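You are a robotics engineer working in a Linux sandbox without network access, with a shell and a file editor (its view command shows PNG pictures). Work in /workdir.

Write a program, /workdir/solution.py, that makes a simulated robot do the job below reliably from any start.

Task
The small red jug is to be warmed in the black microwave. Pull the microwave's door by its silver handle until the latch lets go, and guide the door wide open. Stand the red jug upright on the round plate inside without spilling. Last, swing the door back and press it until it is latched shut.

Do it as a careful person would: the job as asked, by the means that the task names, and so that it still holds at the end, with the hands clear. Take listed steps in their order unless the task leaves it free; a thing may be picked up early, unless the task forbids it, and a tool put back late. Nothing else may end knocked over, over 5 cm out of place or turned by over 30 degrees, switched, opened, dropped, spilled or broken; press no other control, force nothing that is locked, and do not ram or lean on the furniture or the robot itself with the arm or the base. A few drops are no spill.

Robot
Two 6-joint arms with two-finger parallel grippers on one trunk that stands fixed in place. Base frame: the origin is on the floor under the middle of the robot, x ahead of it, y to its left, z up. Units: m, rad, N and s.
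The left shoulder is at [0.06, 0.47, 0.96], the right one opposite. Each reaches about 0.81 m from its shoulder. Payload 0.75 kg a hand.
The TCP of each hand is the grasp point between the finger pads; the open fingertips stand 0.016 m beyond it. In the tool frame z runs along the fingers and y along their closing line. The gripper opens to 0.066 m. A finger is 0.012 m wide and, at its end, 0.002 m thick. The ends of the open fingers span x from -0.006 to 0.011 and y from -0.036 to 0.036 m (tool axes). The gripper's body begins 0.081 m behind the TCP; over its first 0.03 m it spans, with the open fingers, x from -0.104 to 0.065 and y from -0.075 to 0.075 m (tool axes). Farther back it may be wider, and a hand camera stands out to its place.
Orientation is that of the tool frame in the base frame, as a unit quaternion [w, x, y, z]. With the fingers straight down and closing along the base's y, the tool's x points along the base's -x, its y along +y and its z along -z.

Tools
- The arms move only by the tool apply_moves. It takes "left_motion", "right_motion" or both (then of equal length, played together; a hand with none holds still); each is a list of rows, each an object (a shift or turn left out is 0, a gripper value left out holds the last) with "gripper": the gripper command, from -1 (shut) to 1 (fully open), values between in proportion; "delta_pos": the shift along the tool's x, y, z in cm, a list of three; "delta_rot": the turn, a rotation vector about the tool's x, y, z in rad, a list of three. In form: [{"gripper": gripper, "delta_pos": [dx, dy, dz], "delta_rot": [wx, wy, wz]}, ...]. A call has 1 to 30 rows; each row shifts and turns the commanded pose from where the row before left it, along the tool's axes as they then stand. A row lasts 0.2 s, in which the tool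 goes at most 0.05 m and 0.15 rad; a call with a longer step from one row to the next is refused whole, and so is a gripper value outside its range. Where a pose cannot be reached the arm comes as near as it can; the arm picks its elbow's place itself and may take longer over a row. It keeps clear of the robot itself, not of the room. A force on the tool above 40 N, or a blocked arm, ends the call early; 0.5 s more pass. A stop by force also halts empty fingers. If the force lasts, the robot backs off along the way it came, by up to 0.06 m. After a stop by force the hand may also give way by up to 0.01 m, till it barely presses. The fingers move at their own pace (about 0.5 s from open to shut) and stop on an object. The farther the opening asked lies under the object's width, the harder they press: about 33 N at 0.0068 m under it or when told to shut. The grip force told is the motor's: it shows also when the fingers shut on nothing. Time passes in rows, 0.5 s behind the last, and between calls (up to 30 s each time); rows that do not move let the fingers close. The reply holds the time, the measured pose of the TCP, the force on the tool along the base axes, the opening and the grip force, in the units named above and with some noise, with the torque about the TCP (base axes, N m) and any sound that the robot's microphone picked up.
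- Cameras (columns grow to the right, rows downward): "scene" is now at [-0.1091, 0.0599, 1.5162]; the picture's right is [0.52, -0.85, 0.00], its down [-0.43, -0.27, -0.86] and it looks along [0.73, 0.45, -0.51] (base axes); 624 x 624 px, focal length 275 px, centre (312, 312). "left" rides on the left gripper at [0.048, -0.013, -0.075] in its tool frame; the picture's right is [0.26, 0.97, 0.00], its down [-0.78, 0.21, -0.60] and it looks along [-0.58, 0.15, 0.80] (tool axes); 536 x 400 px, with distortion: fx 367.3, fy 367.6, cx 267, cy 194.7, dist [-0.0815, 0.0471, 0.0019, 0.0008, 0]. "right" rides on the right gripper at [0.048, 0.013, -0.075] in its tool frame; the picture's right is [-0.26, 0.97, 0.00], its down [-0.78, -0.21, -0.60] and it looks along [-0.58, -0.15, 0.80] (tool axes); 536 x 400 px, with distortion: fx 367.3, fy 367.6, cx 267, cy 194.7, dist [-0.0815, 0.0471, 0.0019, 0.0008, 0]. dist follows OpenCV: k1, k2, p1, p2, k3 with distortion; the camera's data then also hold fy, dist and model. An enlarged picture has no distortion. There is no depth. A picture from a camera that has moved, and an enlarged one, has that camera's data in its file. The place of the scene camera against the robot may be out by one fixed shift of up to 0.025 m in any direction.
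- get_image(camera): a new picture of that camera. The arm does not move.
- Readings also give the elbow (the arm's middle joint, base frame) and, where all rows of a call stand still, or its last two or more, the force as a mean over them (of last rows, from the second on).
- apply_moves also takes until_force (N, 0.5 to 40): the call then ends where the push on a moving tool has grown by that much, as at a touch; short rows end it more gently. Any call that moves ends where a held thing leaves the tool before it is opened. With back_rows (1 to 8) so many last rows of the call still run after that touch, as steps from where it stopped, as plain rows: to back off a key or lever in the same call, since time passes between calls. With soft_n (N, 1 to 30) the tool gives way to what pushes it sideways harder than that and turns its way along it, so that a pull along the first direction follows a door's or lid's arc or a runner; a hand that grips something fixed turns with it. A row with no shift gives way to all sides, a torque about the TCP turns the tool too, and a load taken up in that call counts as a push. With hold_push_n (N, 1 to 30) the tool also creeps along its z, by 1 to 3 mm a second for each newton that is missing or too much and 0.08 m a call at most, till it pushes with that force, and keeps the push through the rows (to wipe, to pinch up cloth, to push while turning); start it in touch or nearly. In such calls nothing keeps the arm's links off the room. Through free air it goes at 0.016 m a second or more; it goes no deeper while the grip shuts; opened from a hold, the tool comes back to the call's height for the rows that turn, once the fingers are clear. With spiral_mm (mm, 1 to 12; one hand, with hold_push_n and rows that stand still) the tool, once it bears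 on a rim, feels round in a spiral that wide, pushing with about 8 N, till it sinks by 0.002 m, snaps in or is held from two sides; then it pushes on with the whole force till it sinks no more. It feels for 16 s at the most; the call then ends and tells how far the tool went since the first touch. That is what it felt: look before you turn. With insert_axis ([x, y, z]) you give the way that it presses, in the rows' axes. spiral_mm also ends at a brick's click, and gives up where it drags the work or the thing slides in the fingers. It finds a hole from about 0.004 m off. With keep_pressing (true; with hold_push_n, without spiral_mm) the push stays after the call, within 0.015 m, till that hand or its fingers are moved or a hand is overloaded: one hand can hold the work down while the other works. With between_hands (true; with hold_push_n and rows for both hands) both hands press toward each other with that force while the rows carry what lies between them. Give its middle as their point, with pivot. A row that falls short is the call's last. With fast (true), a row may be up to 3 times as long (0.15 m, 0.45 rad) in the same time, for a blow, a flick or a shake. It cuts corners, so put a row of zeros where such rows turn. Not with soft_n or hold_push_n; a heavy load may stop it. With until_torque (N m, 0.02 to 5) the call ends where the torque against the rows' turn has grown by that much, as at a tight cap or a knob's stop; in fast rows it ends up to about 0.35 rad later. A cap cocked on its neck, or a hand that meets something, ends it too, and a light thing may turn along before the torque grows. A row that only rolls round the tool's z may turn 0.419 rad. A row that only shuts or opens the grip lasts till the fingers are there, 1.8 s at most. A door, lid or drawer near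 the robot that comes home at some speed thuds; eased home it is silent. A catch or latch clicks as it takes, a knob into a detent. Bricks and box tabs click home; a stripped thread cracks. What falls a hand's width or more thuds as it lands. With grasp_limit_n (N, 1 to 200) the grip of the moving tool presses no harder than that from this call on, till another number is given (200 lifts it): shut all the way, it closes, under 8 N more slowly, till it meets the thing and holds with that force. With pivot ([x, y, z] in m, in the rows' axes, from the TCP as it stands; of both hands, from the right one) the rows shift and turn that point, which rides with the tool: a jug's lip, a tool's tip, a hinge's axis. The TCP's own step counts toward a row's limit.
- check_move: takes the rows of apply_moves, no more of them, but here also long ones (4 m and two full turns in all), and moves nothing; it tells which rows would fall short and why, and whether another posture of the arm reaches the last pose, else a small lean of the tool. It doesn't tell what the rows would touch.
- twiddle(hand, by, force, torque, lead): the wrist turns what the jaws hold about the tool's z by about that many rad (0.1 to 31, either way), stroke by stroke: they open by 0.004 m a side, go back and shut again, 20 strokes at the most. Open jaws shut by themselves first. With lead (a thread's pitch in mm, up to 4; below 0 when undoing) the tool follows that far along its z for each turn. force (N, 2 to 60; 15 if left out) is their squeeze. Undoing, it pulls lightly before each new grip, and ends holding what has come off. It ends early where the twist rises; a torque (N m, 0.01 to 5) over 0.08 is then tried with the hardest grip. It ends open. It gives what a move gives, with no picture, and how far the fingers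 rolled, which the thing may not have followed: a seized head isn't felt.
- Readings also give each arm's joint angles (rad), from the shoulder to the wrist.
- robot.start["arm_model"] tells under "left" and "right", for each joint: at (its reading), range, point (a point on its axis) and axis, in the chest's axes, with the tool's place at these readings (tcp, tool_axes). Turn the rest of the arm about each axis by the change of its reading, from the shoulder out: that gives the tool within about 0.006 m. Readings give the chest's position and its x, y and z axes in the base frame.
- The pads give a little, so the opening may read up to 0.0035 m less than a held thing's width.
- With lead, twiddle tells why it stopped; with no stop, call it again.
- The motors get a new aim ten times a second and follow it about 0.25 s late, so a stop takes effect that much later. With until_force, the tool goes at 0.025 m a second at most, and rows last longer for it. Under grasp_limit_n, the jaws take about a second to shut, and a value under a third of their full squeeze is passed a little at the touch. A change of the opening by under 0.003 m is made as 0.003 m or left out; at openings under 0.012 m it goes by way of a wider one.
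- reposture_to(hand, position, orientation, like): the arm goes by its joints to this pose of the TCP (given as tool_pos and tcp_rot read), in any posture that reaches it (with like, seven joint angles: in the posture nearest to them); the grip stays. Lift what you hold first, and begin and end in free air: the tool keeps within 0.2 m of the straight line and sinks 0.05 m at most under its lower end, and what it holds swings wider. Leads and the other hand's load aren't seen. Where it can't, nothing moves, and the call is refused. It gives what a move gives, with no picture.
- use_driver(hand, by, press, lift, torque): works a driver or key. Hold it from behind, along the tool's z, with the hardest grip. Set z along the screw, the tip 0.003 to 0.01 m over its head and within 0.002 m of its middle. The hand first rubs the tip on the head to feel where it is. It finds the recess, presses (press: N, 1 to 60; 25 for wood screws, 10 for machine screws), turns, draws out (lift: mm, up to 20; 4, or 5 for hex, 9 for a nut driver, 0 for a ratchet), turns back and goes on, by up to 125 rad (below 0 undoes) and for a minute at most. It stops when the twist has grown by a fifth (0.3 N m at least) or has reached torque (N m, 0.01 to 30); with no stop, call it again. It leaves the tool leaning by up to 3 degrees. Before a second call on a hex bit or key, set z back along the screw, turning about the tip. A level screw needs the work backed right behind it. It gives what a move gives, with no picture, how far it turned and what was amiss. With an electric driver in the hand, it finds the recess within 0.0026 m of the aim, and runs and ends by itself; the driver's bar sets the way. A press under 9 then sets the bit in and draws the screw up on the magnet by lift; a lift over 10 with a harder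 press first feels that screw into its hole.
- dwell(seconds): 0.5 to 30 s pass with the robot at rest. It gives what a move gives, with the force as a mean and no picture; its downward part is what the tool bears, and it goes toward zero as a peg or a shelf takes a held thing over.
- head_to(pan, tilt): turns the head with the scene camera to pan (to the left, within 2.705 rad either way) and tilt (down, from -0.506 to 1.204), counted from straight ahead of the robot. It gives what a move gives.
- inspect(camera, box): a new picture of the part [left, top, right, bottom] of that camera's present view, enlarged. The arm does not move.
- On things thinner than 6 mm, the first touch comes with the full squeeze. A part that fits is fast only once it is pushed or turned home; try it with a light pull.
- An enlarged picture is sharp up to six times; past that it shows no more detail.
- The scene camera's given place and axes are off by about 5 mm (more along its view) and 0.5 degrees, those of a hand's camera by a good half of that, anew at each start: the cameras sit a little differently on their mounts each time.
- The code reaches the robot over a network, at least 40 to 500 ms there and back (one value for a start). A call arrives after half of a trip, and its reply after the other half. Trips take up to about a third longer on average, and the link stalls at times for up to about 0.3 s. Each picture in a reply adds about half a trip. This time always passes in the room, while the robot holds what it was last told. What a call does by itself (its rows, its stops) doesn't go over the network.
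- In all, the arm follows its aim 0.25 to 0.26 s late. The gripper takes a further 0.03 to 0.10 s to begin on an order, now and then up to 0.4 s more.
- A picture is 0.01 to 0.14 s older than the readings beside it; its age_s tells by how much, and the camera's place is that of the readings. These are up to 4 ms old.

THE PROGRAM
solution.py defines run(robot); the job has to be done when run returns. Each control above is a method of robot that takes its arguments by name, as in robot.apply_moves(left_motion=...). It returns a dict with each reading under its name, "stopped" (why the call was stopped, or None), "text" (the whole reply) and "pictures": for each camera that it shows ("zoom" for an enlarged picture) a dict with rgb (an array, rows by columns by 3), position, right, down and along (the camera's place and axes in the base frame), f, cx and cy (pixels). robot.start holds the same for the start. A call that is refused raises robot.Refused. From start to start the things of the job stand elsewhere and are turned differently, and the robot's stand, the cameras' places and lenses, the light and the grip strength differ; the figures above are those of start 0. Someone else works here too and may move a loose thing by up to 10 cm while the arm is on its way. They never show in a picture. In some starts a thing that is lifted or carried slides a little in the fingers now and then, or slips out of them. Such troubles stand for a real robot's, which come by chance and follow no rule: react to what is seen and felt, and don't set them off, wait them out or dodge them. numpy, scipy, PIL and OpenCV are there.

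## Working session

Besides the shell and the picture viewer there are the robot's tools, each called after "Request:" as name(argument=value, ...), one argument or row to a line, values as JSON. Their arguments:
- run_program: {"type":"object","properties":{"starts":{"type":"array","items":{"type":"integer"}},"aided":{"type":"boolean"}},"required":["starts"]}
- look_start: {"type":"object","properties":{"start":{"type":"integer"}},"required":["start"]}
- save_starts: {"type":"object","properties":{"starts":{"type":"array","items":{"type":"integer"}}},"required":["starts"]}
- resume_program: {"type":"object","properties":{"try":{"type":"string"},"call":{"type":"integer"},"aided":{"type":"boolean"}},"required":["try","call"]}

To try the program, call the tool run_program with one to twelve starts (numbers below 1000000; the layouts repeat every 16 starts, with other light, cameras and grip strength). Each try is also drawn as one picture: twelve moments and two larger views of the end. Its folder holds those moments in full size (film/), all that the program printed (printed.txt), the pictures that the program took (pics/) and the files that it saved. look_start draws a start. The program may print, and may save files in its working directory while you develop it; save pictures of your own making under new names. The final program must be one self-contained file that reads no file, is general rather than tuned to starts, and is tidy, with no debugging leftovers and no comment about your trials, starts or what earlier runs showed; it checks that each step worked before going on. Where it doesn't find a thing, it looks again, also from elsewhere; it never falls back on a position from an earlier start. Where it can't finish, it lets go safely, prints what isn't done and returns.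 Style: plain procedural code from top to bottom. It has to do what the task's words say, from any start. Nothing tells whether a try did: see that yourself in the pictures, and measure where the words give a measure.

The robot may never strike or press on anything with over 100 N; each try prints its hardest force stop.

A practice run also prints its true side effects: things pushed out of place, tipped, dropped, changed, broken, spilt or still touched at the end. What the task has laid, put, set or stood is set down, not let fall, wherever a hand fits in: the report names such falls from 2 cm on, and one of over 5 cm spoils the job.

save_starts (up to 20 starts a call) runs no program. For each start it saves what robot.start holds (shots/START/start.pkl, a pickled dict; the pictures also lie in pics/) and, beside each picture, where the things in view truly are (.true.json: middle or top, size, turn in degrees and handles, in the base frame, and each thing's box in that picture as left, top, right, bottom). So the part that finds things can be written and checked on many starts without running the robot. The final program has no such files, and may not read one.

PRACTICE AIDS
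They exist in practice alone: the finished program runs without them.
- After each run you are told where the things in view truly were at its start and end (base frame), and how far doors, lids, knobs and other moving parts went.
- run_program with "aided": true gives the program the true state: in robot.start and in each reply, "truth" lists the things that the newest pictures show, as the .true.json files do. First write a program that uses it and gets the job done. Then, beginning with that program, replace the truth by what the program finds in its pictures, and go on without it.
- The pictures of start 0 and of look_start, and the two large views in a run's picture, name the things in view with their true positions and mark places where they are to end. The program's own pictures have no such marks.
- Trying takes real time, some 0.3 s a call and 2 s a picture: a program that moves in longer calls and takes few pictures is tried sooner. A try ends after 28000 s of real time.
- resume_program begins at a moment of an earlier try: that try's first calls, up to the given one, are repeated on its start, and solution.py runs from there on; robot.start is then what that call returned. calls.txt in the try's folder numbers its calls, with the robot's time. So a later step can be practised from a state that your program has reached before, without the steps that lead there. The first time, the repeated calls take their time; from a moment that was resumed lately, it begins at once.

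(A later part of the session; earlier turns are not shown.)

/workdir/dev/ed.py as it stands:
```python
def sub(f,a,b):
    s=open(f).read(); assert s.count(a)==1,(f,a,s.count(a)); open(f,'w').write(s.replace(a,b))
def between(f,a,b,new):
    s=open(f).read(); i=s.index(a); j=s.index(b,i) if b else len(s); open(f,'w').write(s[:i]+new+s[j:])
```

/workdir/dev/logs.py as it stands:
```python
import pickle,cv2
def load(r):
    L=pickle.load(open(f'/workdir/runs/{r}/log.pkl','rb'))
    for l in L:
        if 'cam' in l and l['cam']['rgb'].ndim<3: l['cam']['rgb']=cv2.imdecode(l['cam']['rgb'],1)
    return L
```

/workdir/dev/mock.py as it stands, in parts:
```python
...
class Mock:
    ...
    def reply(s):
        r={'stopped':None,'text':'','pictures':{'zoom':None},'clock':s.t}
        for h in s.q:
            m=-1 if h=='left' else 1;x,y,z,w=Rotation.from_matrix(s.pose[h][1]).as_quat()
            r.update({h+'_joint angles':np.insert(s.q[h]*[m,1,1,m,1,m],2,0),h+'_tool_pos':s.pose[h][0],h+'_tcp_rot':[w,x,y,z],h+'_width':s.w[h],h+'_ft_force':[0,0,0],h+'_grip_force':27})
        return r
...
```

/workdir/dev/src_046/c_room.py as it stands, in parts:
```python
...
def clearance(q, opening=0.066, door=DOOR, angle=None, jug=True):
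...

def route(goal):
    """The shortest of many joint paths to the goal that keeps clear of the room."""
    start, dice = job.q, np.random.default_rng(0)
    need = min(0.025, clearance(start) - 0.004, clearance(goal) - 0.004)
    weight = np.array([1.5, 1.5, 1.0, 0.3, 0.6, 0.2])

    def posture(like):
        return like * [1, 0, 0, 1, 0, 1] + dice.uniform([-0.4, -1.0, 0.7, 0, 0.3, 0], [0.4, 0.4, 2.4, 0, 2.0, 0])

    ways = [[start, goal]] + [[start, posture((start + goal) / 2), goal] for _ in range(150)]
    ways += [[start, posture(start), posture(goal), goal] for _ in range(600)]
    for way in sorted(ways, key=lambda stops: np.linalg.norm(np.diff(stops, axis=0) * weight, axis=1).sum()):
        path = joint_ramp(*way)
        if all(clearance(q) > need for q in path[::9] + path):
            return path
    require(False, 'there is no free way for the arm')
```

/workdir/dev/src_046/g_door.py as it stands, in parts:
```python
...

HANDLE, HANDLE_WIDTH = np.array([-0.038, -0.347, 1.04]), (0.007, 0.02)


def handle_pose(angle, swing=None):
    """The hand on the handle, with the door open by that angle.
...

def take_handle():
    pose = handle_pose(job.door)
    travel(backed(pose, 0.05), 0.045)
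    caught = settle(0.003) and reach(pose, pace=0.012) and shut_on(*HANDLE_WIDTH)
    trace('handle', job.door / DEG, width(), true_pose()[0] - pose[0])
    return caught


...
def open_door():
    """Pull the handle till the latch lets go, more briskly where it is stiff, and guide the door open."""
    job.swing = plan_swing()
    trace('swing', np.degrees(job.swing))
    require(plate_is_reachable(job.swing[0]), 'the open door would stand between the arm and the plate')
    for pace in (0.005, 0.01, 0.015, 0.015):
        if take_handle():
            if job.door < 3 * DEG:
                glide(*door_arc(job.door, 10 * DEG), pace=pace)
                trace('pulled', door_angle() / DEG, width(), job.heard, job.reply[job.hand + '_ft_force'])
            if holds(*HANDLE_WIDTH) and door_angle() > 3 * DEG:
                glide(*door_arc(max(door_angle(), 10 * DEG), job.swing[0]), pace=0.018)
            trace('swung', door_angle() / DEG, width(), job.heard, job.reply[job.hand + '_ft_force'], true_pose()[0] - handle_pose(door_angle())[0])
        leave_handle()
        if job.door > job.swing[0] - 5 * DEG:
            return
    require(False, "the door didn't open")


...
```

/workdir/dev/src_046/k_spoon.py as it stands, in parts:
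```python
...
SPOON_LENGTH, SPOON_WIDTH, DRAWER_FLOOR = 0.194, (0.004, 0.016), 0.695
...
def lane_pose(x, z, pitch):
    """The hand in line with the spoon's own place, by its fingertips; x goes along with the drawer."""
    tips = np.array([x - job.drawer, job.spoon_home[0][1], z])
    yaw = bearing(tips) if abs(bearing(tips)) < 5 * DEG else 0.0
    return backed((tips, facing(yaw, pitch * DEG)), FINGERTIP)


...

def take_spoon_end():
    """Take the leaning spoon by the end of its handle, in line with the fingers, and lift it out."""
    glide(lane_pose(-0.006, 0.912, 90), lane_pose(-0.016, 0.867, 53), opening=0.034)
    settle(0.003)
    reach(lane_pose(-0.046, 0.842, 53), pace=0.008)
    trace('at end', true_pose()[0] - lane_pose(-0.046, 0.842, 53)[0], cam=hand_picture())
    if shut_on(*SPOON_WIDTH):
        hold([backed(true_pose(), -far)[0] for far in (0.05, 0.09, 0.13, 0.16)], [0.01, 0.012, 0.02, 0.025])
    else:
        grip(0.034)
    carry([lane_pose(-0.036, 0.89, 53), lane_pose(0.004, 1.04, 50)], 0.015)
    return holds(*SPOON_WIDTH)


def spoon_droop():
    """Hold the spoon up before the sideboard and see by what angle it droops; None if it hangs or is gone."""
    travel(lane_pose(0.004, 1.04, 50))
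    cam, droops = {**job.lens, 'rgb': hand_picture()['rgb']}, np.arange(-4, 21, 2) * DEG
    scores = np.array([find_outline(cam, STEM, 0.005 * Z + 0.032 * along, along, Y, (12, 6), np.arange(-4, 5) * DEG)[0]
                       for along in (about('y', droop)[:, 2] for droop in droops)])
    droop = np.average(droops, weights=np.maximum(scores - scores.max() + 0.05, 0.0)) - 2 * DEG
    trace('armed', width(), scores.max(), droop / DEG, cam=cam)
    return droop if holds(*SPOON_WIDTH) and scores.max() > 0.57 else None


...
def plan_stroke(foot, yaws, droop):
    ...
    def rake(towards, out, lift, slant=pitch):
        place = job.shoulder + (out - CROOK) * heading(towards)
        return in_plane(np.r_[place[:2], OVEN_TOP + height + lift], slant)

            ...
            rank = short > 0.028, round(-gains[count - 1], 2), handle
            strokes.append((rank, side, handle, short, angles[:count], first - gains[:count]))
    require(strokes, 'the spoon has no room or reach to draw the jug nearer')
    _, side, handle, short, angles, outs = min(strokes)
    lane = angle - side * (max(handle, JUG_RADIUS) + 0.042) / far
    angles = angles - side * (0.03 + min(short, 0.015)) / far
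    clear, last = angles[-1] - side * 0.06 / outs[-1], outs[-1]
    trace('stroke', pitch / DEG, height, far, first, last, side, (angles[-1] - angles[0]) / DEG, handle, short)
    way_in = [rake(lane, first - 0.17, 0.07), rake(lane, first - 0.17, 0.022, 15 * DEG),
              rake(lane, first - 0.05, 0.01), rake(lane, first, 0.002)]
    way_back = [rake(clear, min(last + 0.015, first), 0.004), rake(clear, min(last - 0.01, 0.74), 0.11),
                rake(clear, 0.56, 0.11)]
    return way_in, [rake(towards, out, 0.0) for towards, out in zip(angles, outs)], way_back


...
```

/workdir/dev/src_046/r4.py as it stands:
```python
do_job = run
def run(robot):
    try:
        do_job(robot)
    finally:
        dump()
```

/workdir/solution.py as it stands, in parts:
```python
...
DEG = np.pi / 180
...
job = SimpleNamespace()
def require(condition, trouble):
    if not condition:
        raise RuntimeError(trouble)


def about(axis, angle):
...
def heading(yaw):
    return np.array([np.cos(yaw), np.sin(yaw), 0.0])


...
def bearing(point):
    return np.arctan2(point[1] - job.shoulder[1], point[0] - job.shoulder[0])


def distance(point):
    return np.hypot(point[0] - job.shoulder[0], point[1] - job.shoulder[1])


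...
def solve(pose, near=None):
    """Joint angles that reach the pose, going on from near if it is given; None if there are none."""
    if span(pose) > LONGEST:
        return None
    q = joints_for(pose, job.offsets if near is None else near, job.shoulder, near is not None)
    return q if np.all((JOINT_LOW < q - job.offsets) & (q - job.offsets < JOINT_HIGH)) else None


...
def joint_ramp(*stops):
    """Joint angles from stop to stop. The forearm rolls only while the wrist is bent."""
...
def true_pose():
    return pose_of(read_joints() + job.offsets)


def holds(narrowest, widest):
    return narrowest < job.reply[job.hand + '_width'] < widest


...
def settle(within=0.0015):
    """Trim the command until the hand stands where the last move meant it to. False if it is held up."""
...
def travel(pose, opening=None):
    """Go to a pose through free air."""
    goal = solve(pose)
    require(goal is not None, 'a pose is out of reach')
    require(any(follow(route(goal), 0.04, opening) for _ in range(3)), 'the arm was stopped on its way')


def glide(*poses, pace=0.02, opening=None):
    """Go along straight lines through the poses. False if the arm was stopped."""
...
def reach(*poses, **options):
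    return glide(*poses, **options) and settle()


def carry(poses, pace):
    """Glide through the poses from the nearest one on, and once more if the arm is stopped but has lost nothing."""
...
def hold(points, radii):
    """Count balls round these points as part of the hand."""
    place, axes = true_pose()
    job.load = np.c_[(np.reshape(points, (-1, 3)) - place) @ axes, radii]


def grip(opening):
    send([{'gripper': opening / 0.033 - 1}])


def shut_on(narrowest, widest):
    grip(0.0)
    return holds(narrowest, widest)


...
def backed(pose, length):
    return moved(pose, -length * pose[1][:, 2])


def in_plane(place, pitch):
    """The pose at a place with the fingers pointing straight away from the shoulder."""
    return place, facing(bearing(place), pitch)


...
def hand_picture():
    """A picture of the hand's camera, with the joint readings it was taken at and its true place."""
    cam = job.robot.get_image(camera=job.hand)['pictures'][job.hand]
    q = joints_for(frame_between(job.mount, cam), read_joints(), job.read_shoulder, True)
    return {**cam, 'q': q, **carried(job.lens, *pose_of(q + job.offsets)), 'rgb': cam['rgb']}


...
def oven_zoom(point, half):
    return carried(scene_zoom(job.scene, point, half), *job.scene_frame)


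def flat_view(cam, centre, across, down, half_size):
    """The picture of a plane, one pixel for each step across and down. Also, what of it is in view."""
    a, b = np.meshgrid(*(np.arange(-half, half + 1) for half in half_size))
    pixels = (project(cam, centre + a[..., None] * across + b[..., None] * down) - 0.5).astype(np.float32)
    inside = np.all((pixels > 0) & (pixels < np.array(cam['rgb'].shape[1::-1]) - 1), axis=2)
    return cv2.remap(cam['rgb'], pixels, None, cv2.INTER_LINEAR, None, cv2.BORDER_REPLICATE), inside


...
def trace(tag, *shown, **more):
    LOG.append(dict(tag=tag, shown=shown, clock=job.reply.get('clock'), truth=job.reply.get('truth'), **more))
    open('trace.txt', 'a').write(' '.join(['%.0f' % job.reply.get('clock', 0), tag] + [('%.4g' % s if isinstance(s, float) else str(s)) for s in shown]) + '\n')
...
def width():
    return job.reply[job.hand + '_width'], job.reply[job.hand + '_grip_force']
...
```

```bash
cd /workdir; cat > dev/t56.py <<'E'
import sys;sys.path[:0]=['/workdir/dev']
import logs,numpy as np
L=logs.load('046_start143')
last=None
for l in L:
    if l['tag']=='move':
        if l['clock']>92: print(' move %.1f'%l['clock'],np.round(l['qm'],2),np.round(l['F'],0))
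    else:
        t=l.get('truth')
        if t and l['clock']>90:
            d=[x for x in t if 'door' in str(x).lower() or 'microwave' in str(x).lower()]
            print(l['tag'],l['clock'],str(d)[:400])
E
python3 dev/t56.py | cut -c1-330 | head -120
```

```text
 move 96.3 [ 1.26  0.67  0.94 -0.75  1.76  1.92] [ -7. -22.   0.]
swung 96.3 [{'name': 'microwave door', 'centre': [0.445, -0.19, 1.011], 'handles': [[0.347, -0.054, 1.011]], 'moves': 'turns', 'axis': [0.0, 0.0, -1.0], 'pivot': [0.605, -0.289, 1.005], 'now': 81.2, 'shut_open': [0.0, 100.0]}]
 move 97.5 [ 1.26  0.67  0.94 -0.75  1.76  1.92] [ 6. 16.  3.]
 move 98.9 [ 1.26  0.67  0.94 -0.74  1.76  1.92] [ 6. 20.  4.]
 move 101.2 [ 1.33  0.75  0.68 -0.77  1.94  1.85] [ -7. -30.  -9.]
snapshot open 101.2 [{'name': 'microwave door', 'centre': [0.442, -0.196, 1.011], 'handles': [[0.339, -0.063, 1.011]], 'moves': 'turns', 'axis': [0.0, 0.0, -1.0], 'pivot': [0.605, -0.289, 1.005], 'now': 79.2, 'shut_open': [0.0, 100.0]}]
jug 101.2 [{'name': 'microwave door', 'centre': [0.442, -0.196, 1.011], 'handles': [[0.339, -0.063, 1.011]], 'moves': 'turns', 'axis': [0.0, 0.0, -1.0], 'pivot': [0.605, -0.289, 1.005], 'now': 79.2, 'shut_open': [0.0, 100.0]}]
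 move 109.2 [-0.11 -0.93  2.08 -0.02  1.12  0.09] [ 5.  1. 11.]
 move 110.9 [-0.44 -0.93  1.99  0.03  0.99  0.04] [-2.  3. -9.]
ahead 110.9 [{'name': 'microwave door', 'centre': [0.442, -0.196, 1.011], 'handles': [[0.339, -0.063, 1.011]], 'moves': 'turns', 'axis': [0.0, 0.0, -1.0], 'pivot': [0.605, -0.289, 1.005], 'now': 79.2, 'shut_open': [0.0, 100.0]}, {'name': 'microwave plate', 'top': [0.604, -0.565, 0.912], 'size': [0.218, 0.218], 'yaw': -135.0}, {'
yaw 110.9 [{'name': 'microwave door', 'centre': [0.442, -0.196, 1.011], 'handles': [[0.339, -0.063, 1.011]], 'moves': 'turns', 'axis': [0.0, 0.0, -1.0], 'pivot': [0.605, -0.289, 1.005], 'now': 79.2, 'shut_open': [0.0, 100.0]}, {'name': 'microwave plate', 'top': [0.604, -0.565, 0.912], 'size': [0.218, 0.218], 'yaw': -135.0}, {'na
plan 110.9 [{'name': 'microwave door', 'centre': [0.442, -0.196, 1.011], 'handles': [[0.339, -0.063, 1.011]], 'moves': 'turns', 'axis': [0.0, 0.0, -1.0], 'pivot': [0.605, -0.289, 1.005], 'now': 79.2, 'shut_open': [0.0, 100.0]}, {'name': 'microwave plate', 'top': [0.604, -0.565, 0.912], 'size': [0.218, 0.218], 'yaw': -135.0}, {'n
 move 113.8 [ 0.24 -0.68  2.03 -1.03  1.14  1.19] [ 1. -3.  6.]
settle 113.8 [{'name': 'microwave door', 'centre': [0.442, -0.196, 1.011], 'handles': [[0.339, -0.063, 1.011]], 'moves': 'turns', 'axis': [0.0, 0.0, -1.0], 'pivot': [0.605, -0.289, 1.005], 'now': 79.2, 'shut_open': [0.0, 100.0]}, {'name': 'microwave plate', 'top': [0.604, -0.565, 0.912], 'size': [0.218, 0.218], 'yaw': -135.0}, {
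like 113.8 [{'name': 'microwave door', 'centre': [0.442, -0.196, 1.011], 'handles': [[0.339, -0.063, 1.011]], 'moves': 'turns', 'axis': [0.0, 0.0, -1.0], 'pivot': [0.605, -0.289, 1.005], 'now': 79.2, 'shut_open': [0.0, 100.0]}, {'name': 'microwave plate', 'top': [0.604, -0.565, 0.912], 'size': [0.218, 0.218], 'yaw': -135.0}, {'n
 move 117.0 [-0.02 -0.57  2.03 -0.97  0.87  1.15] [-0.  3.  6.]
settle 117.0 [{'name': 'microwave door', 'centre': [0.442, -0.196, 1.011], 'handles': [[0.339, -0.063, 1.011]], 'moves': 'turns', 'axis': [0.0, 0.0, -1.0], 'pivot': [0.605, -0.289, 1.005], 'now': 79.2, 'shut_open': [0.0, 100.0]}, {'name': 'microwave plate', 'top': [0.604, -0.565, 0.912], 'size': [0.218, 0.218], 'yaw': -135.0}, {
like 117.0 [{'name': 'microwave door', 'centre': [0.442, -0.196, 1.011], 'handles': [[0.339, -0.063, 1.011]], 'moves': 'turns', 'axis': [0.0, 0.0, -1.0], 'pivot': [0.605, -0.289, 1.005], 'now': 79.2, 'shut_open': [0.0, 100.0]}, {'name': 'microwave plate', 'top': [0.604, -0.565, 0.912], 'size': [0.218, 0.218], 'yaw': -135.0}, {'n
 move 120.7 [-0.16 -0.45  2.01 -0.97  0.7   1.16] [-9.  4. -7.]
settle 120.7 [{'name': 'microwave door', 'centre': [0.442, -0.196, 1.011], 'handles': [[0.339, -0.063, 1.011]], 'moves': 'turns', 'axis': [0.0, 0.0, -1.0], 'pivot': [0.605, -0.289, 1.005], 'now': 79.2, 'shut_open': [0.0, 100.0]}, {'name': 'microwave plate', 'top': [0.604, -0.565, 0.912], 'size': [0.218, 0.218], 'yaw': -135.0}, {
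at jug 120.7 [{'name': 'microwave door', 'centre': [0.442, -0.196, 1.011], 'handles': [[0.339, -0.063, 1.011]], 'moves': 'turns', 'axis': [0.0, 0.0, -1.0], 'pivot': [0.605, -0.289, 1.005], 'now': 79.2, 'shut_open': [0.0, 100.0]}, {'name': 'microwave plate', 'top': [0.604, -0.565, 0.912], 'size': [0.218, 0.218], 'yaw': -135.0}, {
 move 123.4 [-0.16 -0.45  2.01 -0.97  0.7   1.16] [-9.  0.  0.]
carry 123.4 [{'name': 'microwave door', 'centre': [0.442, -0.196, 1.011], 'handles': [[0.339, -0.063, 1.011]], 'moves': 'turns', 'axis': [0.0, 0.0, -1.0], 'pivot': [0.605, -0.289, 1.005], 'now': 79.2, 'shut_open': [0.0, 100.0]}, {'name': 'microwave plate', 'top': [0.604, -0.565, 0.912], 'size': [0.218, 0.218], 'yaw': -135.0}, {'
 move 127.5 [-0.16 -0.45  1.92 -0.88  0.75  1.04] [-10.   2. -12.]
 move 134.8 [ 0.22 -0.66  2.04 -0.01  0.54  0.08] [ -8.  -1. -10.]
 move 141.0 [ 0.28 -0.37  2.68 -0.02 -0.38  0.09] [ 0. -1.  7.]
settle 141.0 [{'name': 'microwave door', 'centre': [0.442, -0.196, 1.011], 'handles': [[0.339, -0.063, 1.011]], 'moves': 'turns', 'axis': [0.0, 0.0, -1.0], 'pivot': [0.605, -0.289, 1.005], 'now': 79.2, 'shut_open': [0.0, 100.0]}, {'name': 'microwave plate', 'top': [0.604, -0.565, 0.912], 'size': [0.218, 0.218], 'yaw': -135.0}, {
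mouth 141.0 [{'name': 'microwave door', 'centre': [0.442, -0.196, 1.011], 'handles': [[0.339, -0.063, 1.011]], 'moves': 'turns', 'axis': [0.0, 0.0, -1.0], 'pivot': [0.605, -0.289, 1.005], 'now': 79.2, 'shut_open': [0.0, 100.0]}, {'name': 'microwave plate', 'top': [0.604, -0.565, 0.912], 'size': [0.218, 0.218], 'yaw': -135.0}, {'
 move 148.8 [-0.07  0.25  2.03 -0.01 -0.35  0.08] [-16.   1.   0.]
 move 150.0 [-0.07  0.28  1.99 -0.02 -0.34  0.09] [-15.   3.  -0.]
inside 150.0 [{'name': 'microwave door', 'centre': [0.442, -0.196, 1.011], 'handles': [[0.339, -0.063, 1.011]], 'moves': 'turns', 'axis': [0.0, 0.0, -1.0], 'pivot': [0.605, -0.289, 1.005], 'now': 79.2, 'shut_open': [0.0, 100.0]}, {'name': 'microwave plate', 'top': [0.604, -0.565, 0.912], 'size': [0.218, 0.218], 'yaw': -135.0}, {
 move 152.0 [-0.07  0.28  1.99 -0.02 -0.34  0.09] [-6.  2.  4.]
 move 153.3 [-0.07  0.29  1.99 -0.02 -0.36  0.09] [4. 1. 5.]
down 153.3 [{'name': 'microwave door', 'centre': [0.442, -0.196, 1.011], 'handles': [[0.339, -0.063, 1.011]], 'moves': 'turns', 'axis': [0.0, 0.0, -1.0], 'pivot': [0.605, -0.289, 1.005], 'now': 79.2, 'shut_open': [0.0, 100.0]}, {'name': 'microwave plate', 'top': [0.604, -0.565, 0.912], 'size': [0.218, 0.218], 'yaw': -135.0}, {'n
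 move 154.8 [-0.07  0.3   2.    0.   -0.37  0.07] [ 2. -1.  5.]
down 154.8 [{'name': 'microwave door', 'centre': [0.442, -0.196, 1.011], 'handles': [[0.339, -0.063, 1.011]], 'moves': 'turns', 'axis': [0.0, 0.0, -1.0], 'pivot': [0.605, -0.289, 1.005], 'now': 79.2, 'shut_open': [0.0, 100.0]}, {'name': 'microwave plate', 'top': [0.604, -0.565, 0.912], 'size': [0.218, 0.218], 'yaw': -135.0}, {'n
 move 156.0 [-0.07  0.31  2.   -0.01 -0.38  0.07] [ 4. -0.  5.]
down 156.0 [{'name': 'microwave door', 'centre': [0.442, -0.196, 1.011], 'handles': [[0.339, -0.063, 1.011]], 'moves': 'turns', 'axis': [0.0, 0.0, -1.0], 'pivot': [0.605, -0.289, 1.005], 'now': 79.2, 'shut_open': [0.0, 100.0]}, {'name': 'microwave plate', 'top': [0.604, -0.565, 0.912], 'size': [0.218, 0.218], 'yaw': -135.0}, {'n
 move 157.1 [-0.07  0.31  2.    0.   -0.38  0.07] [ 5. -0.  6.]
down 157.1 [{'name': 'microwave door', 'centre': [0.442, -0.196, 1.011], 'handles': [[0.339, -0.063, 1.011]], 'moves': 'turns', 'axis': [0.0, 0.0, -1.0], 'pivot': [0.605, -0.289, 1.005], 'now': 79.2, 'shut_open': [0.0, 100.0]}, {'name': 'microwave plate', 'top': [0.604, -0.565, 0.912], 'size': [0.218, 0.218], 'yaw': -135.0}, {'n
 move 158.3 [-0.07  0.31  2.    0.   -0.39  0.06] [ 3. -0.  6.]
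down 158.3 [{'name': 'microwave door', 'centre': [0.442, -0.196, 1.011], 'handles': [[0.339, -0.063, 1.011]], 'moves': 'turns', 'axis': [0.0, 0.0, -1.0], 'pivot': [0.605, -0.289, 1.005], 'now': 79.2, 'shut_open': [0.0, 100.0]}, {'name': 'microwave plate', 'top': [0.604, -0.565, 0.912], 'size': [0.218, 0.218], 'yaw': -135.0}, {'n
 move 159.5 [-0.07  0.32  2.    0.01 -0.4   0.06] [ 2. -0.  8.]
down 159.5 [{'name': 'microwave door', 'centre': [0.442, -0.196, 1.011], 'handles': [[0.339, -0.063, 1.011]], 'moves': 'turns', 'axis': [0.0, 0.0, -1.0], 'pivot': [0.605, -0.289, 1.005], 'now': 79.2, 'shut_open': [0.0, 100.0]}, {'name': 'microwave plate', 'top': [0.604, -0.565, 0.912], 'size': [0.218, 0.218], 'yaw': -136.0}, {'n
 move 160.7 [-0.07  0.32  2.    0.01 -0.41  0.07] [-2. -1. -4.]
 move 162.1 [-0.07  0.32  2.    0.01 -0.4   0.06] [-2. -2. -4.]
released 162.1 [{'name': 'microwave door', 'centre': [0.442, -0.196, 1.011], 'handles': [[0.339, -0.063, 1.011]], 'moves': 'turns', 'axis': [0.0, 0.0, -1.0], 'pivot': [0.605, -0.289, 1.005], 'now': 79.2, 'shut_open': [0.0, 100.0]}, {'name': 'microwave plate', 'top': [0.604, -0.565, 0.912], 'size': [0.218, 0.218], 'yaw': -136.0},
 move 165.9 [-0.07  0.09  2.28 -0.02 -0.45  0.08] [14.  0. -3.]
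ahead 165.9 [{'name': 'microwave door', 'centre': [0.442, -0.196, 1.011], 'handles': [[0.339, -0.063, 1.011]], 'moves': 'turns', 'axis': [0.0, 0.0, -1.0], 'pivot': [0.605, -0.289, 1.005], 'now': 79.2, 'shut_open': [0.0, 100.0]}, {'name': 'microwave plate', 'top': [0.604, -0.565, 0.912], 'size': [0.218, 0.218], 'yaw': -136.0}, {'
 move 169.9 [ 0.28 -0.36  2.68 -0.02 -0.38  0.09] [15.  2. -4.]
snapshot placed 169.9 [{'name': 'microwave door', 'centre': [0.442, -0.196, 1.011], 'handles': [[0.339, -0.063, 1.011]], 'moves': 'turns', 'axis': [0.0, 0.0, -1.0], 'pivot': [0.605, -0.289, 1.005], 'now': 79.2, 'shut_open': [0.0, 100.0]}, {'name': 'microwave plate', 'top': [0.604, -0.565, 0.912], 'size': [0.218, 0.218], 'yaw': -
 move 177.3 [ 1.13  0.08  0.96 -0.49  0.83  1.21] [ -5. -16. -18.]
 move 180.7 [ 1.33  0.73  0.72 -0.77  1.91  1.85] [ -4. -18.  -5.]
 move 181.9 [ 1.33  0.74  0.71 -0.78  1.93  1.85] [ -7. -28.  -8.]
settle 181.9 [{'name': 'microwave door', 'centre': [0.437, -0.206, 1.011], 'handles': [[0.326, -0.079, 1.011]], 'moves': 'turns', 'axis': [0.0, 0.0, -1.0], 'pivot': [0.605, -0.289, 1.005], 'now': 75.7, 'shut_open': [0.0, 100.0]}, {'name': 'microwave plate', 'top': [0.604, -0.565, 0.912], 'size': [0.218, 0.218], 'yaw': -136.0}]
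 move 184.3 [ 1.27  0.65  0.97 -0.74  1.74  1.91] [ 7. 28.  4.]
 move 185.9 [ 1.27  0.66  0.96 -0.75  1.75  1.92] [-10. -23.  -5.]
 move 187.1 [ 1.27  0.67  0.96 -0.75  1.75  1.92] [ -8. -21.  -4.]
settle 187.1 [{'name': 'microwave door', 'centre': [0.436, -0.207, 1.011], 'handles': [[0.325, -0.081, 1.011]], 'moves': 'turns', 'axis': [0.0, 0.0, -1.0], 'pivot': [0.605, -0.289, 1.005], 'now': 75.4, 'shut_open': [0.0, 100.0]}, {'name': 'microwave plate', 'top': [0.604, -0.565, 0.912], 'size': [0.218, 0.218], 'yaw': -136.0}]
 move 189.0 [ 1.26  0.67  0.95 -0.76  1.76  1.92] [ -7. -22.  -4.]
handle 189.0 [{'name': 'microwave door', 'centre': [0.436, -0.207, 1.011], 'handles': [[0.325, -0.081, 1.011]], 'moves': 'turns', 'axis': [0.0, 0.0, -1.0], 'pivot': [0.605, -0.289, 1.005], 'now': 75.4, 'shut_open': [0.0, 100.0]}, {'name': 'microwave plate', 'top': [0.604, -0.565, 0.912], 'size': [0.218, 0.218], 'yaw': -136.0}]
 move 190.2 [ 1.26  0.67  0.95 -0.76  1.76  1.92] [-1. -5. -3.]
 move 191.8 [ 1.26  0.67  0.96 -0.76  1.75  1.92] [ 5. 17.  2.]
 move 194.1 [ 1.33  0.75  0.69 -0.79  1.94  1.84] [ -6. -29.  -9.]
 move 195.9 [ 1.33  0.74  0.7  -0.78  1.93  1.84] [ 7. 26.  4.]
 move 197.6 [ 1.33  0.74  0.71 -0.78  1.91  1.85] [ -6. -28.  -7.]
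settle 197.6 [{'name': 'microwave door', 'centre': [0.436, -0.207, 1.011], 'handles': [[0.325, -0.081, 1.011]], 'moves': 'turns', 'axis': [0.0, 0.0, -1.0], 'pivot': [0.605, -0.289, 1.005], 'now': 75.4, 'shut_open': [0.0, 100.0]}, {'name': 'microwave plate', 'top': [0.604, -0.565, 0.912], 'size': [0.218, 0.218], 'yaw': -136.0}]
 move 200.0 [ 1.26  0.67  0.95 -0.75  1.75  1.91] [ 8. 29.  3.]
 move 201.3 [ 1.27  0.67  0.96 -0.75  1.75  1.92] [ 2.  5. -5.]
settle 201.3 [{'name': 'microwave door', 'centre': [0.436, -0.207, 1.011], 'handles': [[0.324, -0.081, 1.011]], 'moves': 'turns', 'axis': [0.0, 0.0, -1.0], 'pivot': [0.605, -0.289, 1.005], 'now': 75.3, 'shut_open': [0.0, 100.0]}, {'name': 'microwave plate', 'top': [0.604, -0.565, 0.912], 'size': [0.218, 0.218], 'yaw': -136.0}]
 move 203.2 [ 1.27  0.67  0.95 -0.75  1.75  1.92] [ 5. 11. -2.]
handle 203.2 [{'name': 'microwave door', 'centre': [0.436, -0.207, 1.011], 'handles': [[0.324, -0.081, 1.011]], 'moves': 'turns', 'axis': [0.0, 0.0, -1.0], 'pivot': [0.605, -0.289, 1.005], 'now': 75.3, 'shut_open': [0.0, 100.0]}, {'name': 'microwave plate', 'top': [0.604, -0.565, 0.912], 'size': [0.218, 0.218], 'yaw': -136.0}]
 move 204.4 [ 1.27  0.67  0.95 -0.75  1.75  1.93] [3. 9. 1.]
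 move 205.9 [ 1.27  0.66  0.96 -0.75  1.75  1.93] [3. 9. 1.]
 move 208.2 [ 1.33  0.74  0.69 -0.78  1.94  1.85] [ -6. -30.  -9.]
 move 209.4 [ 1.33  0.74  0.71 -0.78  1.92  1.85] [ 8. 34.  7.]
settle 209.4 [{'name': 'microwave door', 'centre': [0.436, -0.207, 1.011], 'handles': [[0.324, -0.081, 1.011]], 'moves': 'turns', 'axis': [0.0, 0.0, -1.0], 'pivot': [0.605, -0.289, 1.005], 'now': 75.3, 'shut_open': [0.0, 100.0]}, {'name': 'microwave plate', 'top': [0.604, -0.565, 0.912], 'size': [0.218, 0.218], 'yaw': -136.0}]
 move 211.6 [ 1.27  0.67  0.95 -0.75  1.76  1.92] [ 8. 28.  3.]
settle 211.6 [{'name': 'microwave door', 'centre': [0.436, -0.207, 1.011], 'handles': [[0.324, -0.081, 1.011]], 'moves': 'turns', 'axis': [0.0, 0.0, -1.0], 'pivot': [0.605, -0.289, 1.005], 'now': 75.3, 'shut_open': [0.0, 100.0]}, {'name': 'microwave plate', 'top': [0.604, -0.565, 0.912], 'size': [0.218, 0.218], 'yaw': -136.0}]
 move 213.2 [ 1.27  0.67  0.96 -0.75  1.74  1.92] [ 5. 15. -2.]
handle 213.2 [{'name': 'microwave door', 'centre': [0.436, -0.207, 1.011], 'handles': [[0.324, -0.081, 1.011]], 'moves': 'turns', 'axis': [0.0, 0.0, -1.0], 'pivot': [0.605, -0.289, 1.005], 'now': 75.3, 'shut_open': [0.0, 100.0]}, {'name': 'microwave plate', 'top': [0.604, -0.565, 0.912], 'size': [0.218, 0.218], 'yaw': -136.0}]
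 move 214.3 [ 1.27  0.67  0.96 -0.75  1.74  1.92] [ 4. 13.  3.]
 move 215.8 [ 1.27  0.67  0.96 -0.75  1.74  1.92] [ 3. 12.  3.]
 move 218.1 [ 1.33  0.75  0.69 -0.78  1.93  1.85] [ -6. -30.  -8.]
FAILED 218.1 [{'name': 'microwave door', 'centre': [0.436, -0.207, 1.011], 'handles': [[0.324, -0.081, 1.011]], 'moves': 'turns', 'axis': [0.0, 0.0, -1.0], 'pivot': [0.605, -0.289, 1.005], 'now': 75.3, 'shut_open': [0.0, 100.0]}, {'name': 'microwave plate', 'top': [0.604, -0.565, 0.912], 'size': [0.218, 0.218], 'yaw': -136.0}]
 move 223.4 [-0.17 -0.81  1.84  0.03  1.06  0.03] [ 4.  0. 12.]
```

```bash
cd /workdir; cat > dev/t57.py <<'E'
import sys;sys.path[:0]=['/workdir','/workdir/dev']
import logs
from solution import *
def scores(cam,angles):
    out=[]
    for angle in angles:
        turn=about('z',-angle)
        pic,inside=flat_view(cam,turn@[0.028,-0.322,1.109],0.002*turn[:,1],-0.002*Z,(60,60))
        light=np.log(pic.mean(2)+10)
        side=np.clip(light[64:,61:64].mean(1)-light[64:,57:60].mean(1),-0.5,0.5).mean()
        top=np.clip(light[62:66,64:].mean(0)-light[55:59,64:].mean(0),-0.5,0.5).mean()
        out.append((side,top))
    return np.array(out)
ims=[]
for r in ('047_start143','048_start137'):
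    for l in logs.load(r):
        if l['tag']=='door':
            A=np.arange(30,101,0.5)*DEG;s=scores(l['cam'],A);t=s.sum(1);k=t.argmax()
            far=np.abs(A-A[k])>3*DEG
            print(r,[x['now'] for x in l['truth'] if x['name']=='microwave door'],A[k]/DEG,s[k].round(2),'next',A[far][t[far].argmax()]/DEG,s[far][t[far].argmax()].round(2),t[k-4:k+5].round(2))
            ims.append(cv2.resize(l['cam']['rgb'],(400,400)))
cv2.imwrite('m.png',np.hstack(ims)[...,::-1])
E
python3 dev/t57.py
```

```text
047_start143 [79.2] 79.5 [0.5 0.5] next 84.5 [0.16 0.35] [ 0.01 -0.    0.01  0.44  1.    0.7   0.23 -0.07 -0.09]
047_start143 [79.2] 79.5 [0.5 0.5] next 84.5 [0.14 0.34] [ 0.01  0.    0.01  0.45  1.    0.71  0.23 -0.08 -0.11]
048_start137 [92.7] 91.5 [0.5 0.5] next 94.5 [-0.01  0.5 ] [0.26 0.44 0.49 0.6  1.   1.   1.   1.   1.  ]
048_start137 [92.7] 91.5 [0.5  0.47] next 94.5 [-0.01  0.35] [0.36 0.44 0.49 0.6  0.97 0.94 0.91 0.87 0.85]
```

View /workdir/m.png

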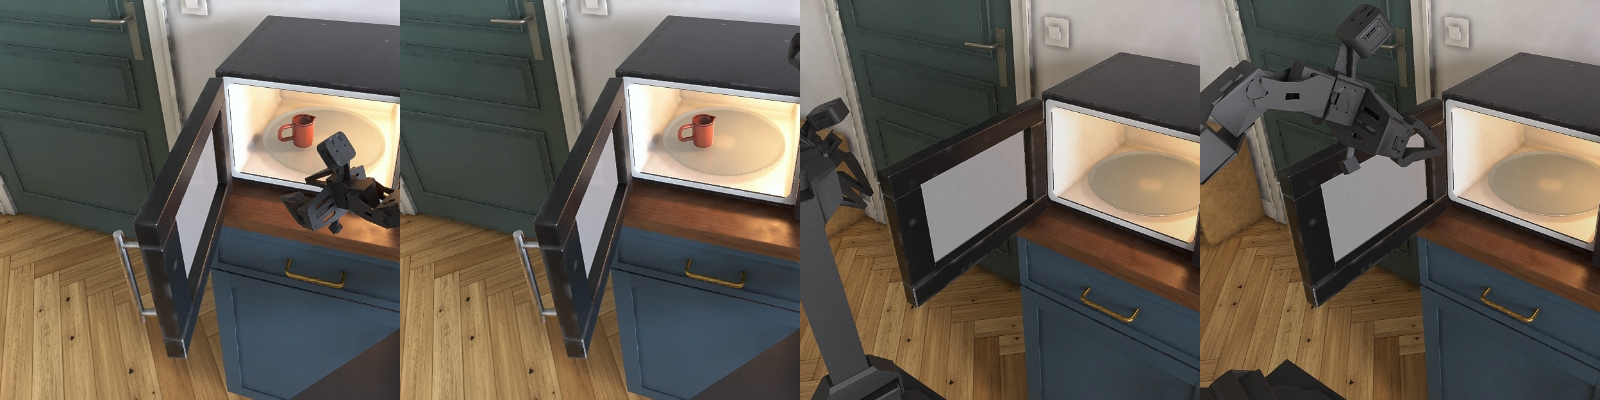

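```bash
cd /workdir/dev/src; PYTHONPATH=.. python3 - <<'E'
from ed import *
between('c_room.py','def route(goal):',None,'''def route(goal):
    """The shortest of many joint paths to the goal that keeps clear of the room, and soon leaves a tight end."""
    start, dice = job.q, np.random.default_rng(0)
    ends, room = np.array([start, goal]), np.array([clearance(start), clearance(goal)]) - 0.004
    weight = np.array([1.5, 1.5, 1.0, 0.3, 0.6, 0.2])

    def posture(like):
        return like * [1, 0, 0, 1, 0, 1] + dice.uniform([-0.4, -1.0, 0.7, 0, 0.3, 0], [0.4, 0.4, 2.4, 0, 2.0, 0])

    def is_free(q, widening):
        return clearance(q) > min(0.025, *(room + widening * np.linalg.norm((q - ends) * weight, axis=1)))

    ways = [[start, goal]] + [[start, posture((start + goal) / 2), goal] for _ in range(150)]
    ways += [[start, posture(start), posture(goal), goal] for _ in range(600)]
    ways.sort(key=lambda stops: np.linalg.norm(np.diff(stops, axis=0) * weight, axis=1).sum())
    for widening in (0.08, 0.03, 0.0):
        for path in (joint_ramp(*way) for way in ways):
            if all(is_free(q, widening) for q in path[::9] + path):
                trace('route', widening, len(path), room)
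                return path
    require(False, 'there is no free way for the arm')
''')
sub('g_door.py','''def take_handle():
    pose = handle_pose(job.door)
    travel(backed(pose, 0.05), 0.045)
''','''def door_has_moved():
    """Whether the scene camera sees the open door's bright window at another angle; if so, that angle is taken."""
    if job.door < 45 * DEG:
        return False
    cam, scores = oven_zoom(about('z', -job.door) @ WINDOW_CORNER - 0.05 * Z, 110), []
    angles = job.door + np.arange(-15, 15.1, 0.5) * DEG
    for turn in (about('z', -angle) for angle in angles):
        light = np.log(flat_view(cam, turn @ WINDOW_CORNER, 0.002 * turn[:, 1], -0.002 * Z, (60, 60))[0].mean(2) + 10)
        side = light[64:, 61:64].mean(1) - light[64:, 57:60].mean(1)
        top = light[62:66, 64:].mean(0) - light[55:59, 64:].mean(0)
        scores.append(np.clip(np.r_[side, top], -0.5, 0.5).mean())
    seen = np.average(angles, weights=np.maximum(np.array(scores) - max(scores) + 0.05, 0.0))
    trace('door', job.door / DEG, seen / DEG, max(scores), cam=cam)
    if max(scores) < 0.38 or abs(seen - job.door) < 1.5 * DEG:
        return False
    job.door = seen
    return True


def take_handle():
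    travel(backed(handle_pose(job.door), 0.05), 0.045)
    if door_has_moved():
        travel(backed(handle_pose(job.door), 0.05))
    pose = handle_pose(job.door)
''')
sub('g_door.py','''(0.007, 0.02)
''','''(0.007, 0.02)
WINDOW_CORNER = np.array([0.028, -0.322, 1.109])
''')
sub('g_door.py','''        if job.door > job.swing[0] - 5 * DEG:
            return
''','''        if job.door > job.swing[0] - 5 * DEG:
            door_has_moved()
            return
''')
between('k_spoon.py','def take_spoon_end():','def spoon_droop','''def take_spoon_end():
    """Take the leaning spoon by the end of its handle, in line with the fingers, and lift it out.

    A narrow grip has caught only the rounded tip, so it is tried higher up and the widest one is kept.
    """
    glide(lane_pose(-0.006, 0.912, 90), lane_pose(-0.016, 0.867, 53), opening=0.034)
    settle(0.003)
    widths = {}
    for height in (0.842, 0.846, 0.85, None):
        reach(lane_pose(-0.046, height or max(widths, key=widths.get), 53), pace=0.008)
        trace('at end', height, true_pose()[0] - lane_pose(-0.046, 0.842, 53)[0], cam=hand_picture())
        if shut_on(0.0117 if height else SPOON_WIDTH[0], SPOON_WIDTH[1]):
            hold([backed(true_pose(), -far)[0] for far in (0.05, 0.09, 0.13, 0.16)], [0.01, 0.012, 0.02, 0.025])
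            trace('end held', width())
            break
        widths[height] = job.reply[job.hand + '_width']
        trace('narrow', width())
        grip(0.034)
    carry([lane_pose(-0.036, 0.89, 53), lane_pose(0.004, 1.04, 50)], 0.015)
    return holds(*SPOON_WIDTH)


''')
sub('k_spoon.py','rake(lane, first - 0.17, 0.022, 15 * DEG)','rake(lane, first - 0.17, 0.04, 22 * DEG)')
E
cd /workdir; ./b.sh r4.py; cat > dev/t58.py <<'E'
import sys,time,pickle;sys.path[:0]=['/workdir','/workdir/dev']
import solution as S
from solution import *
S.trace=lambda *a,**k:print('  ',a)
for r,tag in (('046_start143','placed'),('046_start143','open'),('046_start137','open'),('046_start156','open'),('046_start133','placed'),('046_start135','placed')):
    vars(job).update(pickle.load(open(f'runs/{r}/state_{tag}.pkl','rb')))
    if tag=='placed': goal=solve(backed(handle_pose(job.door),0.05))
    else:
        foot=np.array([.11,-.38,1.15]);back=max(0.15, distance(foot) - 0.6);goal=solve(in_plane(foot - back * heading(bearing(foot)) + 0.09 * Z, 28 * DEG))
    t=time.time();p=route(goal);print(r,tag,'%.1fs'%(time.time()-t),[int(1000*clearance(q)) for q in p[::4]])
    print('      ',[int(1000*clearance(q,0.045,angle=job.door-3*DEG)) for q in p[::4]])
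E
python3 dev/t58.py
```

```text
   ('route', 0.08, 168, array([ 0.0489, -0.0057]))
046_start143 placed 0.2s [52, 73, 90, 77, 65, 55, 46, 40, 36, 38, 52, 71, 93, 116, 139, 155, 150, 146, 141, 135, 129, 125, 122, 119, 116, 114, 113, 112, 108, 104, 100, 98, 100, 94, 76, 59, 47, 39, 31, 24, 19, 9]
       [52, 73, 90, 76, 64, 54, 45, 38, 33, 35, 49, 68, 90, 113, 135, 151, 147, 143, 138, 134, 130, 128, 125, 123, 123, 122, 119, 116, 116, 108, 101, 98, 100, 95, 79, 66, 56, 49, 44, 35, 23, 16]
   ('route', 0.08, 130, array([-0.0036,  0.0129]))
046_start143 open 0.1s [0, 14, 25, 35, 46, 70, 102, 139, 176, 203, 204, 204, 204, 204, 204, 204, 203, 203, 202, 201, 200, 196, 176, 157, 140, 127, 109, 92, 76, 62, 57, 38, 18]
       [17, 23, 33, 47, 64, 88, 118, 148, 177, 203, 204, 204, 204, 204, 204, 204, 203, 203, 202, 201, 200, 196, 178, 162, 145, 128, 109, 92, 76, 62, 57, 38, 20]
   ('route', 0.08, 112, array([0.0308, 0.013 ]))
046_start137 open 0.2s [34, 38, 46, 48, 65, 75, 73, 74, 75, 77, 79, 80, 83, 86, 91, 97, 104, 114, 127, 130, 122, 117, 117, 120, 126, 130, 106, 54]
       [32, 36, 49, 68, 81, 90, 90, 92, 93, 93, 93, 94, 94, 95, 97, 102, 108, 116, 126, 131, 123, 118, 118, 121, 126, 131, 107, 55]
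   ('route', 0.08, 114, array([0.0307, 0.0131]))
046_start156 open 0.2s [34, 38, 47, 48, 64, 81, 78, 77, 79, 81, 82, 84, 87, 90, 95, 101, 107, 117, 130, 137, 132, 126, 125, 127, 132, 136, 127, 77, 28]
       [33, 37, 49, 69, 80, 95, 94, 95, 96, 97, 97, 97, 98, 99, 101, 106, 112, 118, 129, 134, 133, 127, 126, 128, 132, 137, 128, 78, 30]
   ('route', 0.08, 158, array([0.0775, 0.0282]))
046_start133 placed 0.4s [81, 63, 45, 42, 79, 114, 162, 197, 194, 190, 191, 193, 194, 195, 196, 185, 169, 156, 140, 122, 108, 99, 95, 92, 85, 84, 89, 99, 113, 116, 117, 107, 98, 90, 84, 72, 53, 38, 29, 31]
       [73, 55, 37, 36, 73, 109, 159, 197, 194, 190, 191, 193, 194, 195, 196, 187, 174, 162, 143, 127, 116, 110, 109, 103, 98, 98, 104, 114, 127, 132, 133, 123, 113, 105, 98, 93, 76, 57, 41, 29]
   ('route', 0.08, 181, array([0.0948, 0.0282]))
046_start135 placed 0.4s [98, 88, 78, 68, 59, 51, 44, 45, 43, 49, 63, 81, 101, 120, 139, 143, 143, 144, 137, 130, 126, 123, 120, 118, 121, 124, 127, 126, 126, 130, 135, 144, 145, 144, 144, 146, 144, 141, 138, 127, 104, 84, 64, 41, 27, 32]
       [89, 79, 69, 59, 50, 41, 35, 39, 47, 51, 64, 82, 101, 120, 138, 142, 142, 140, 135, 131, 129, 127, 126, 129, 134, 134, 131, 130, 133, 139, 147, 146, 144, 144, 145, 146, 145, 141, 138, 135, 129, 107, 87, 63, 41, 28]
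```

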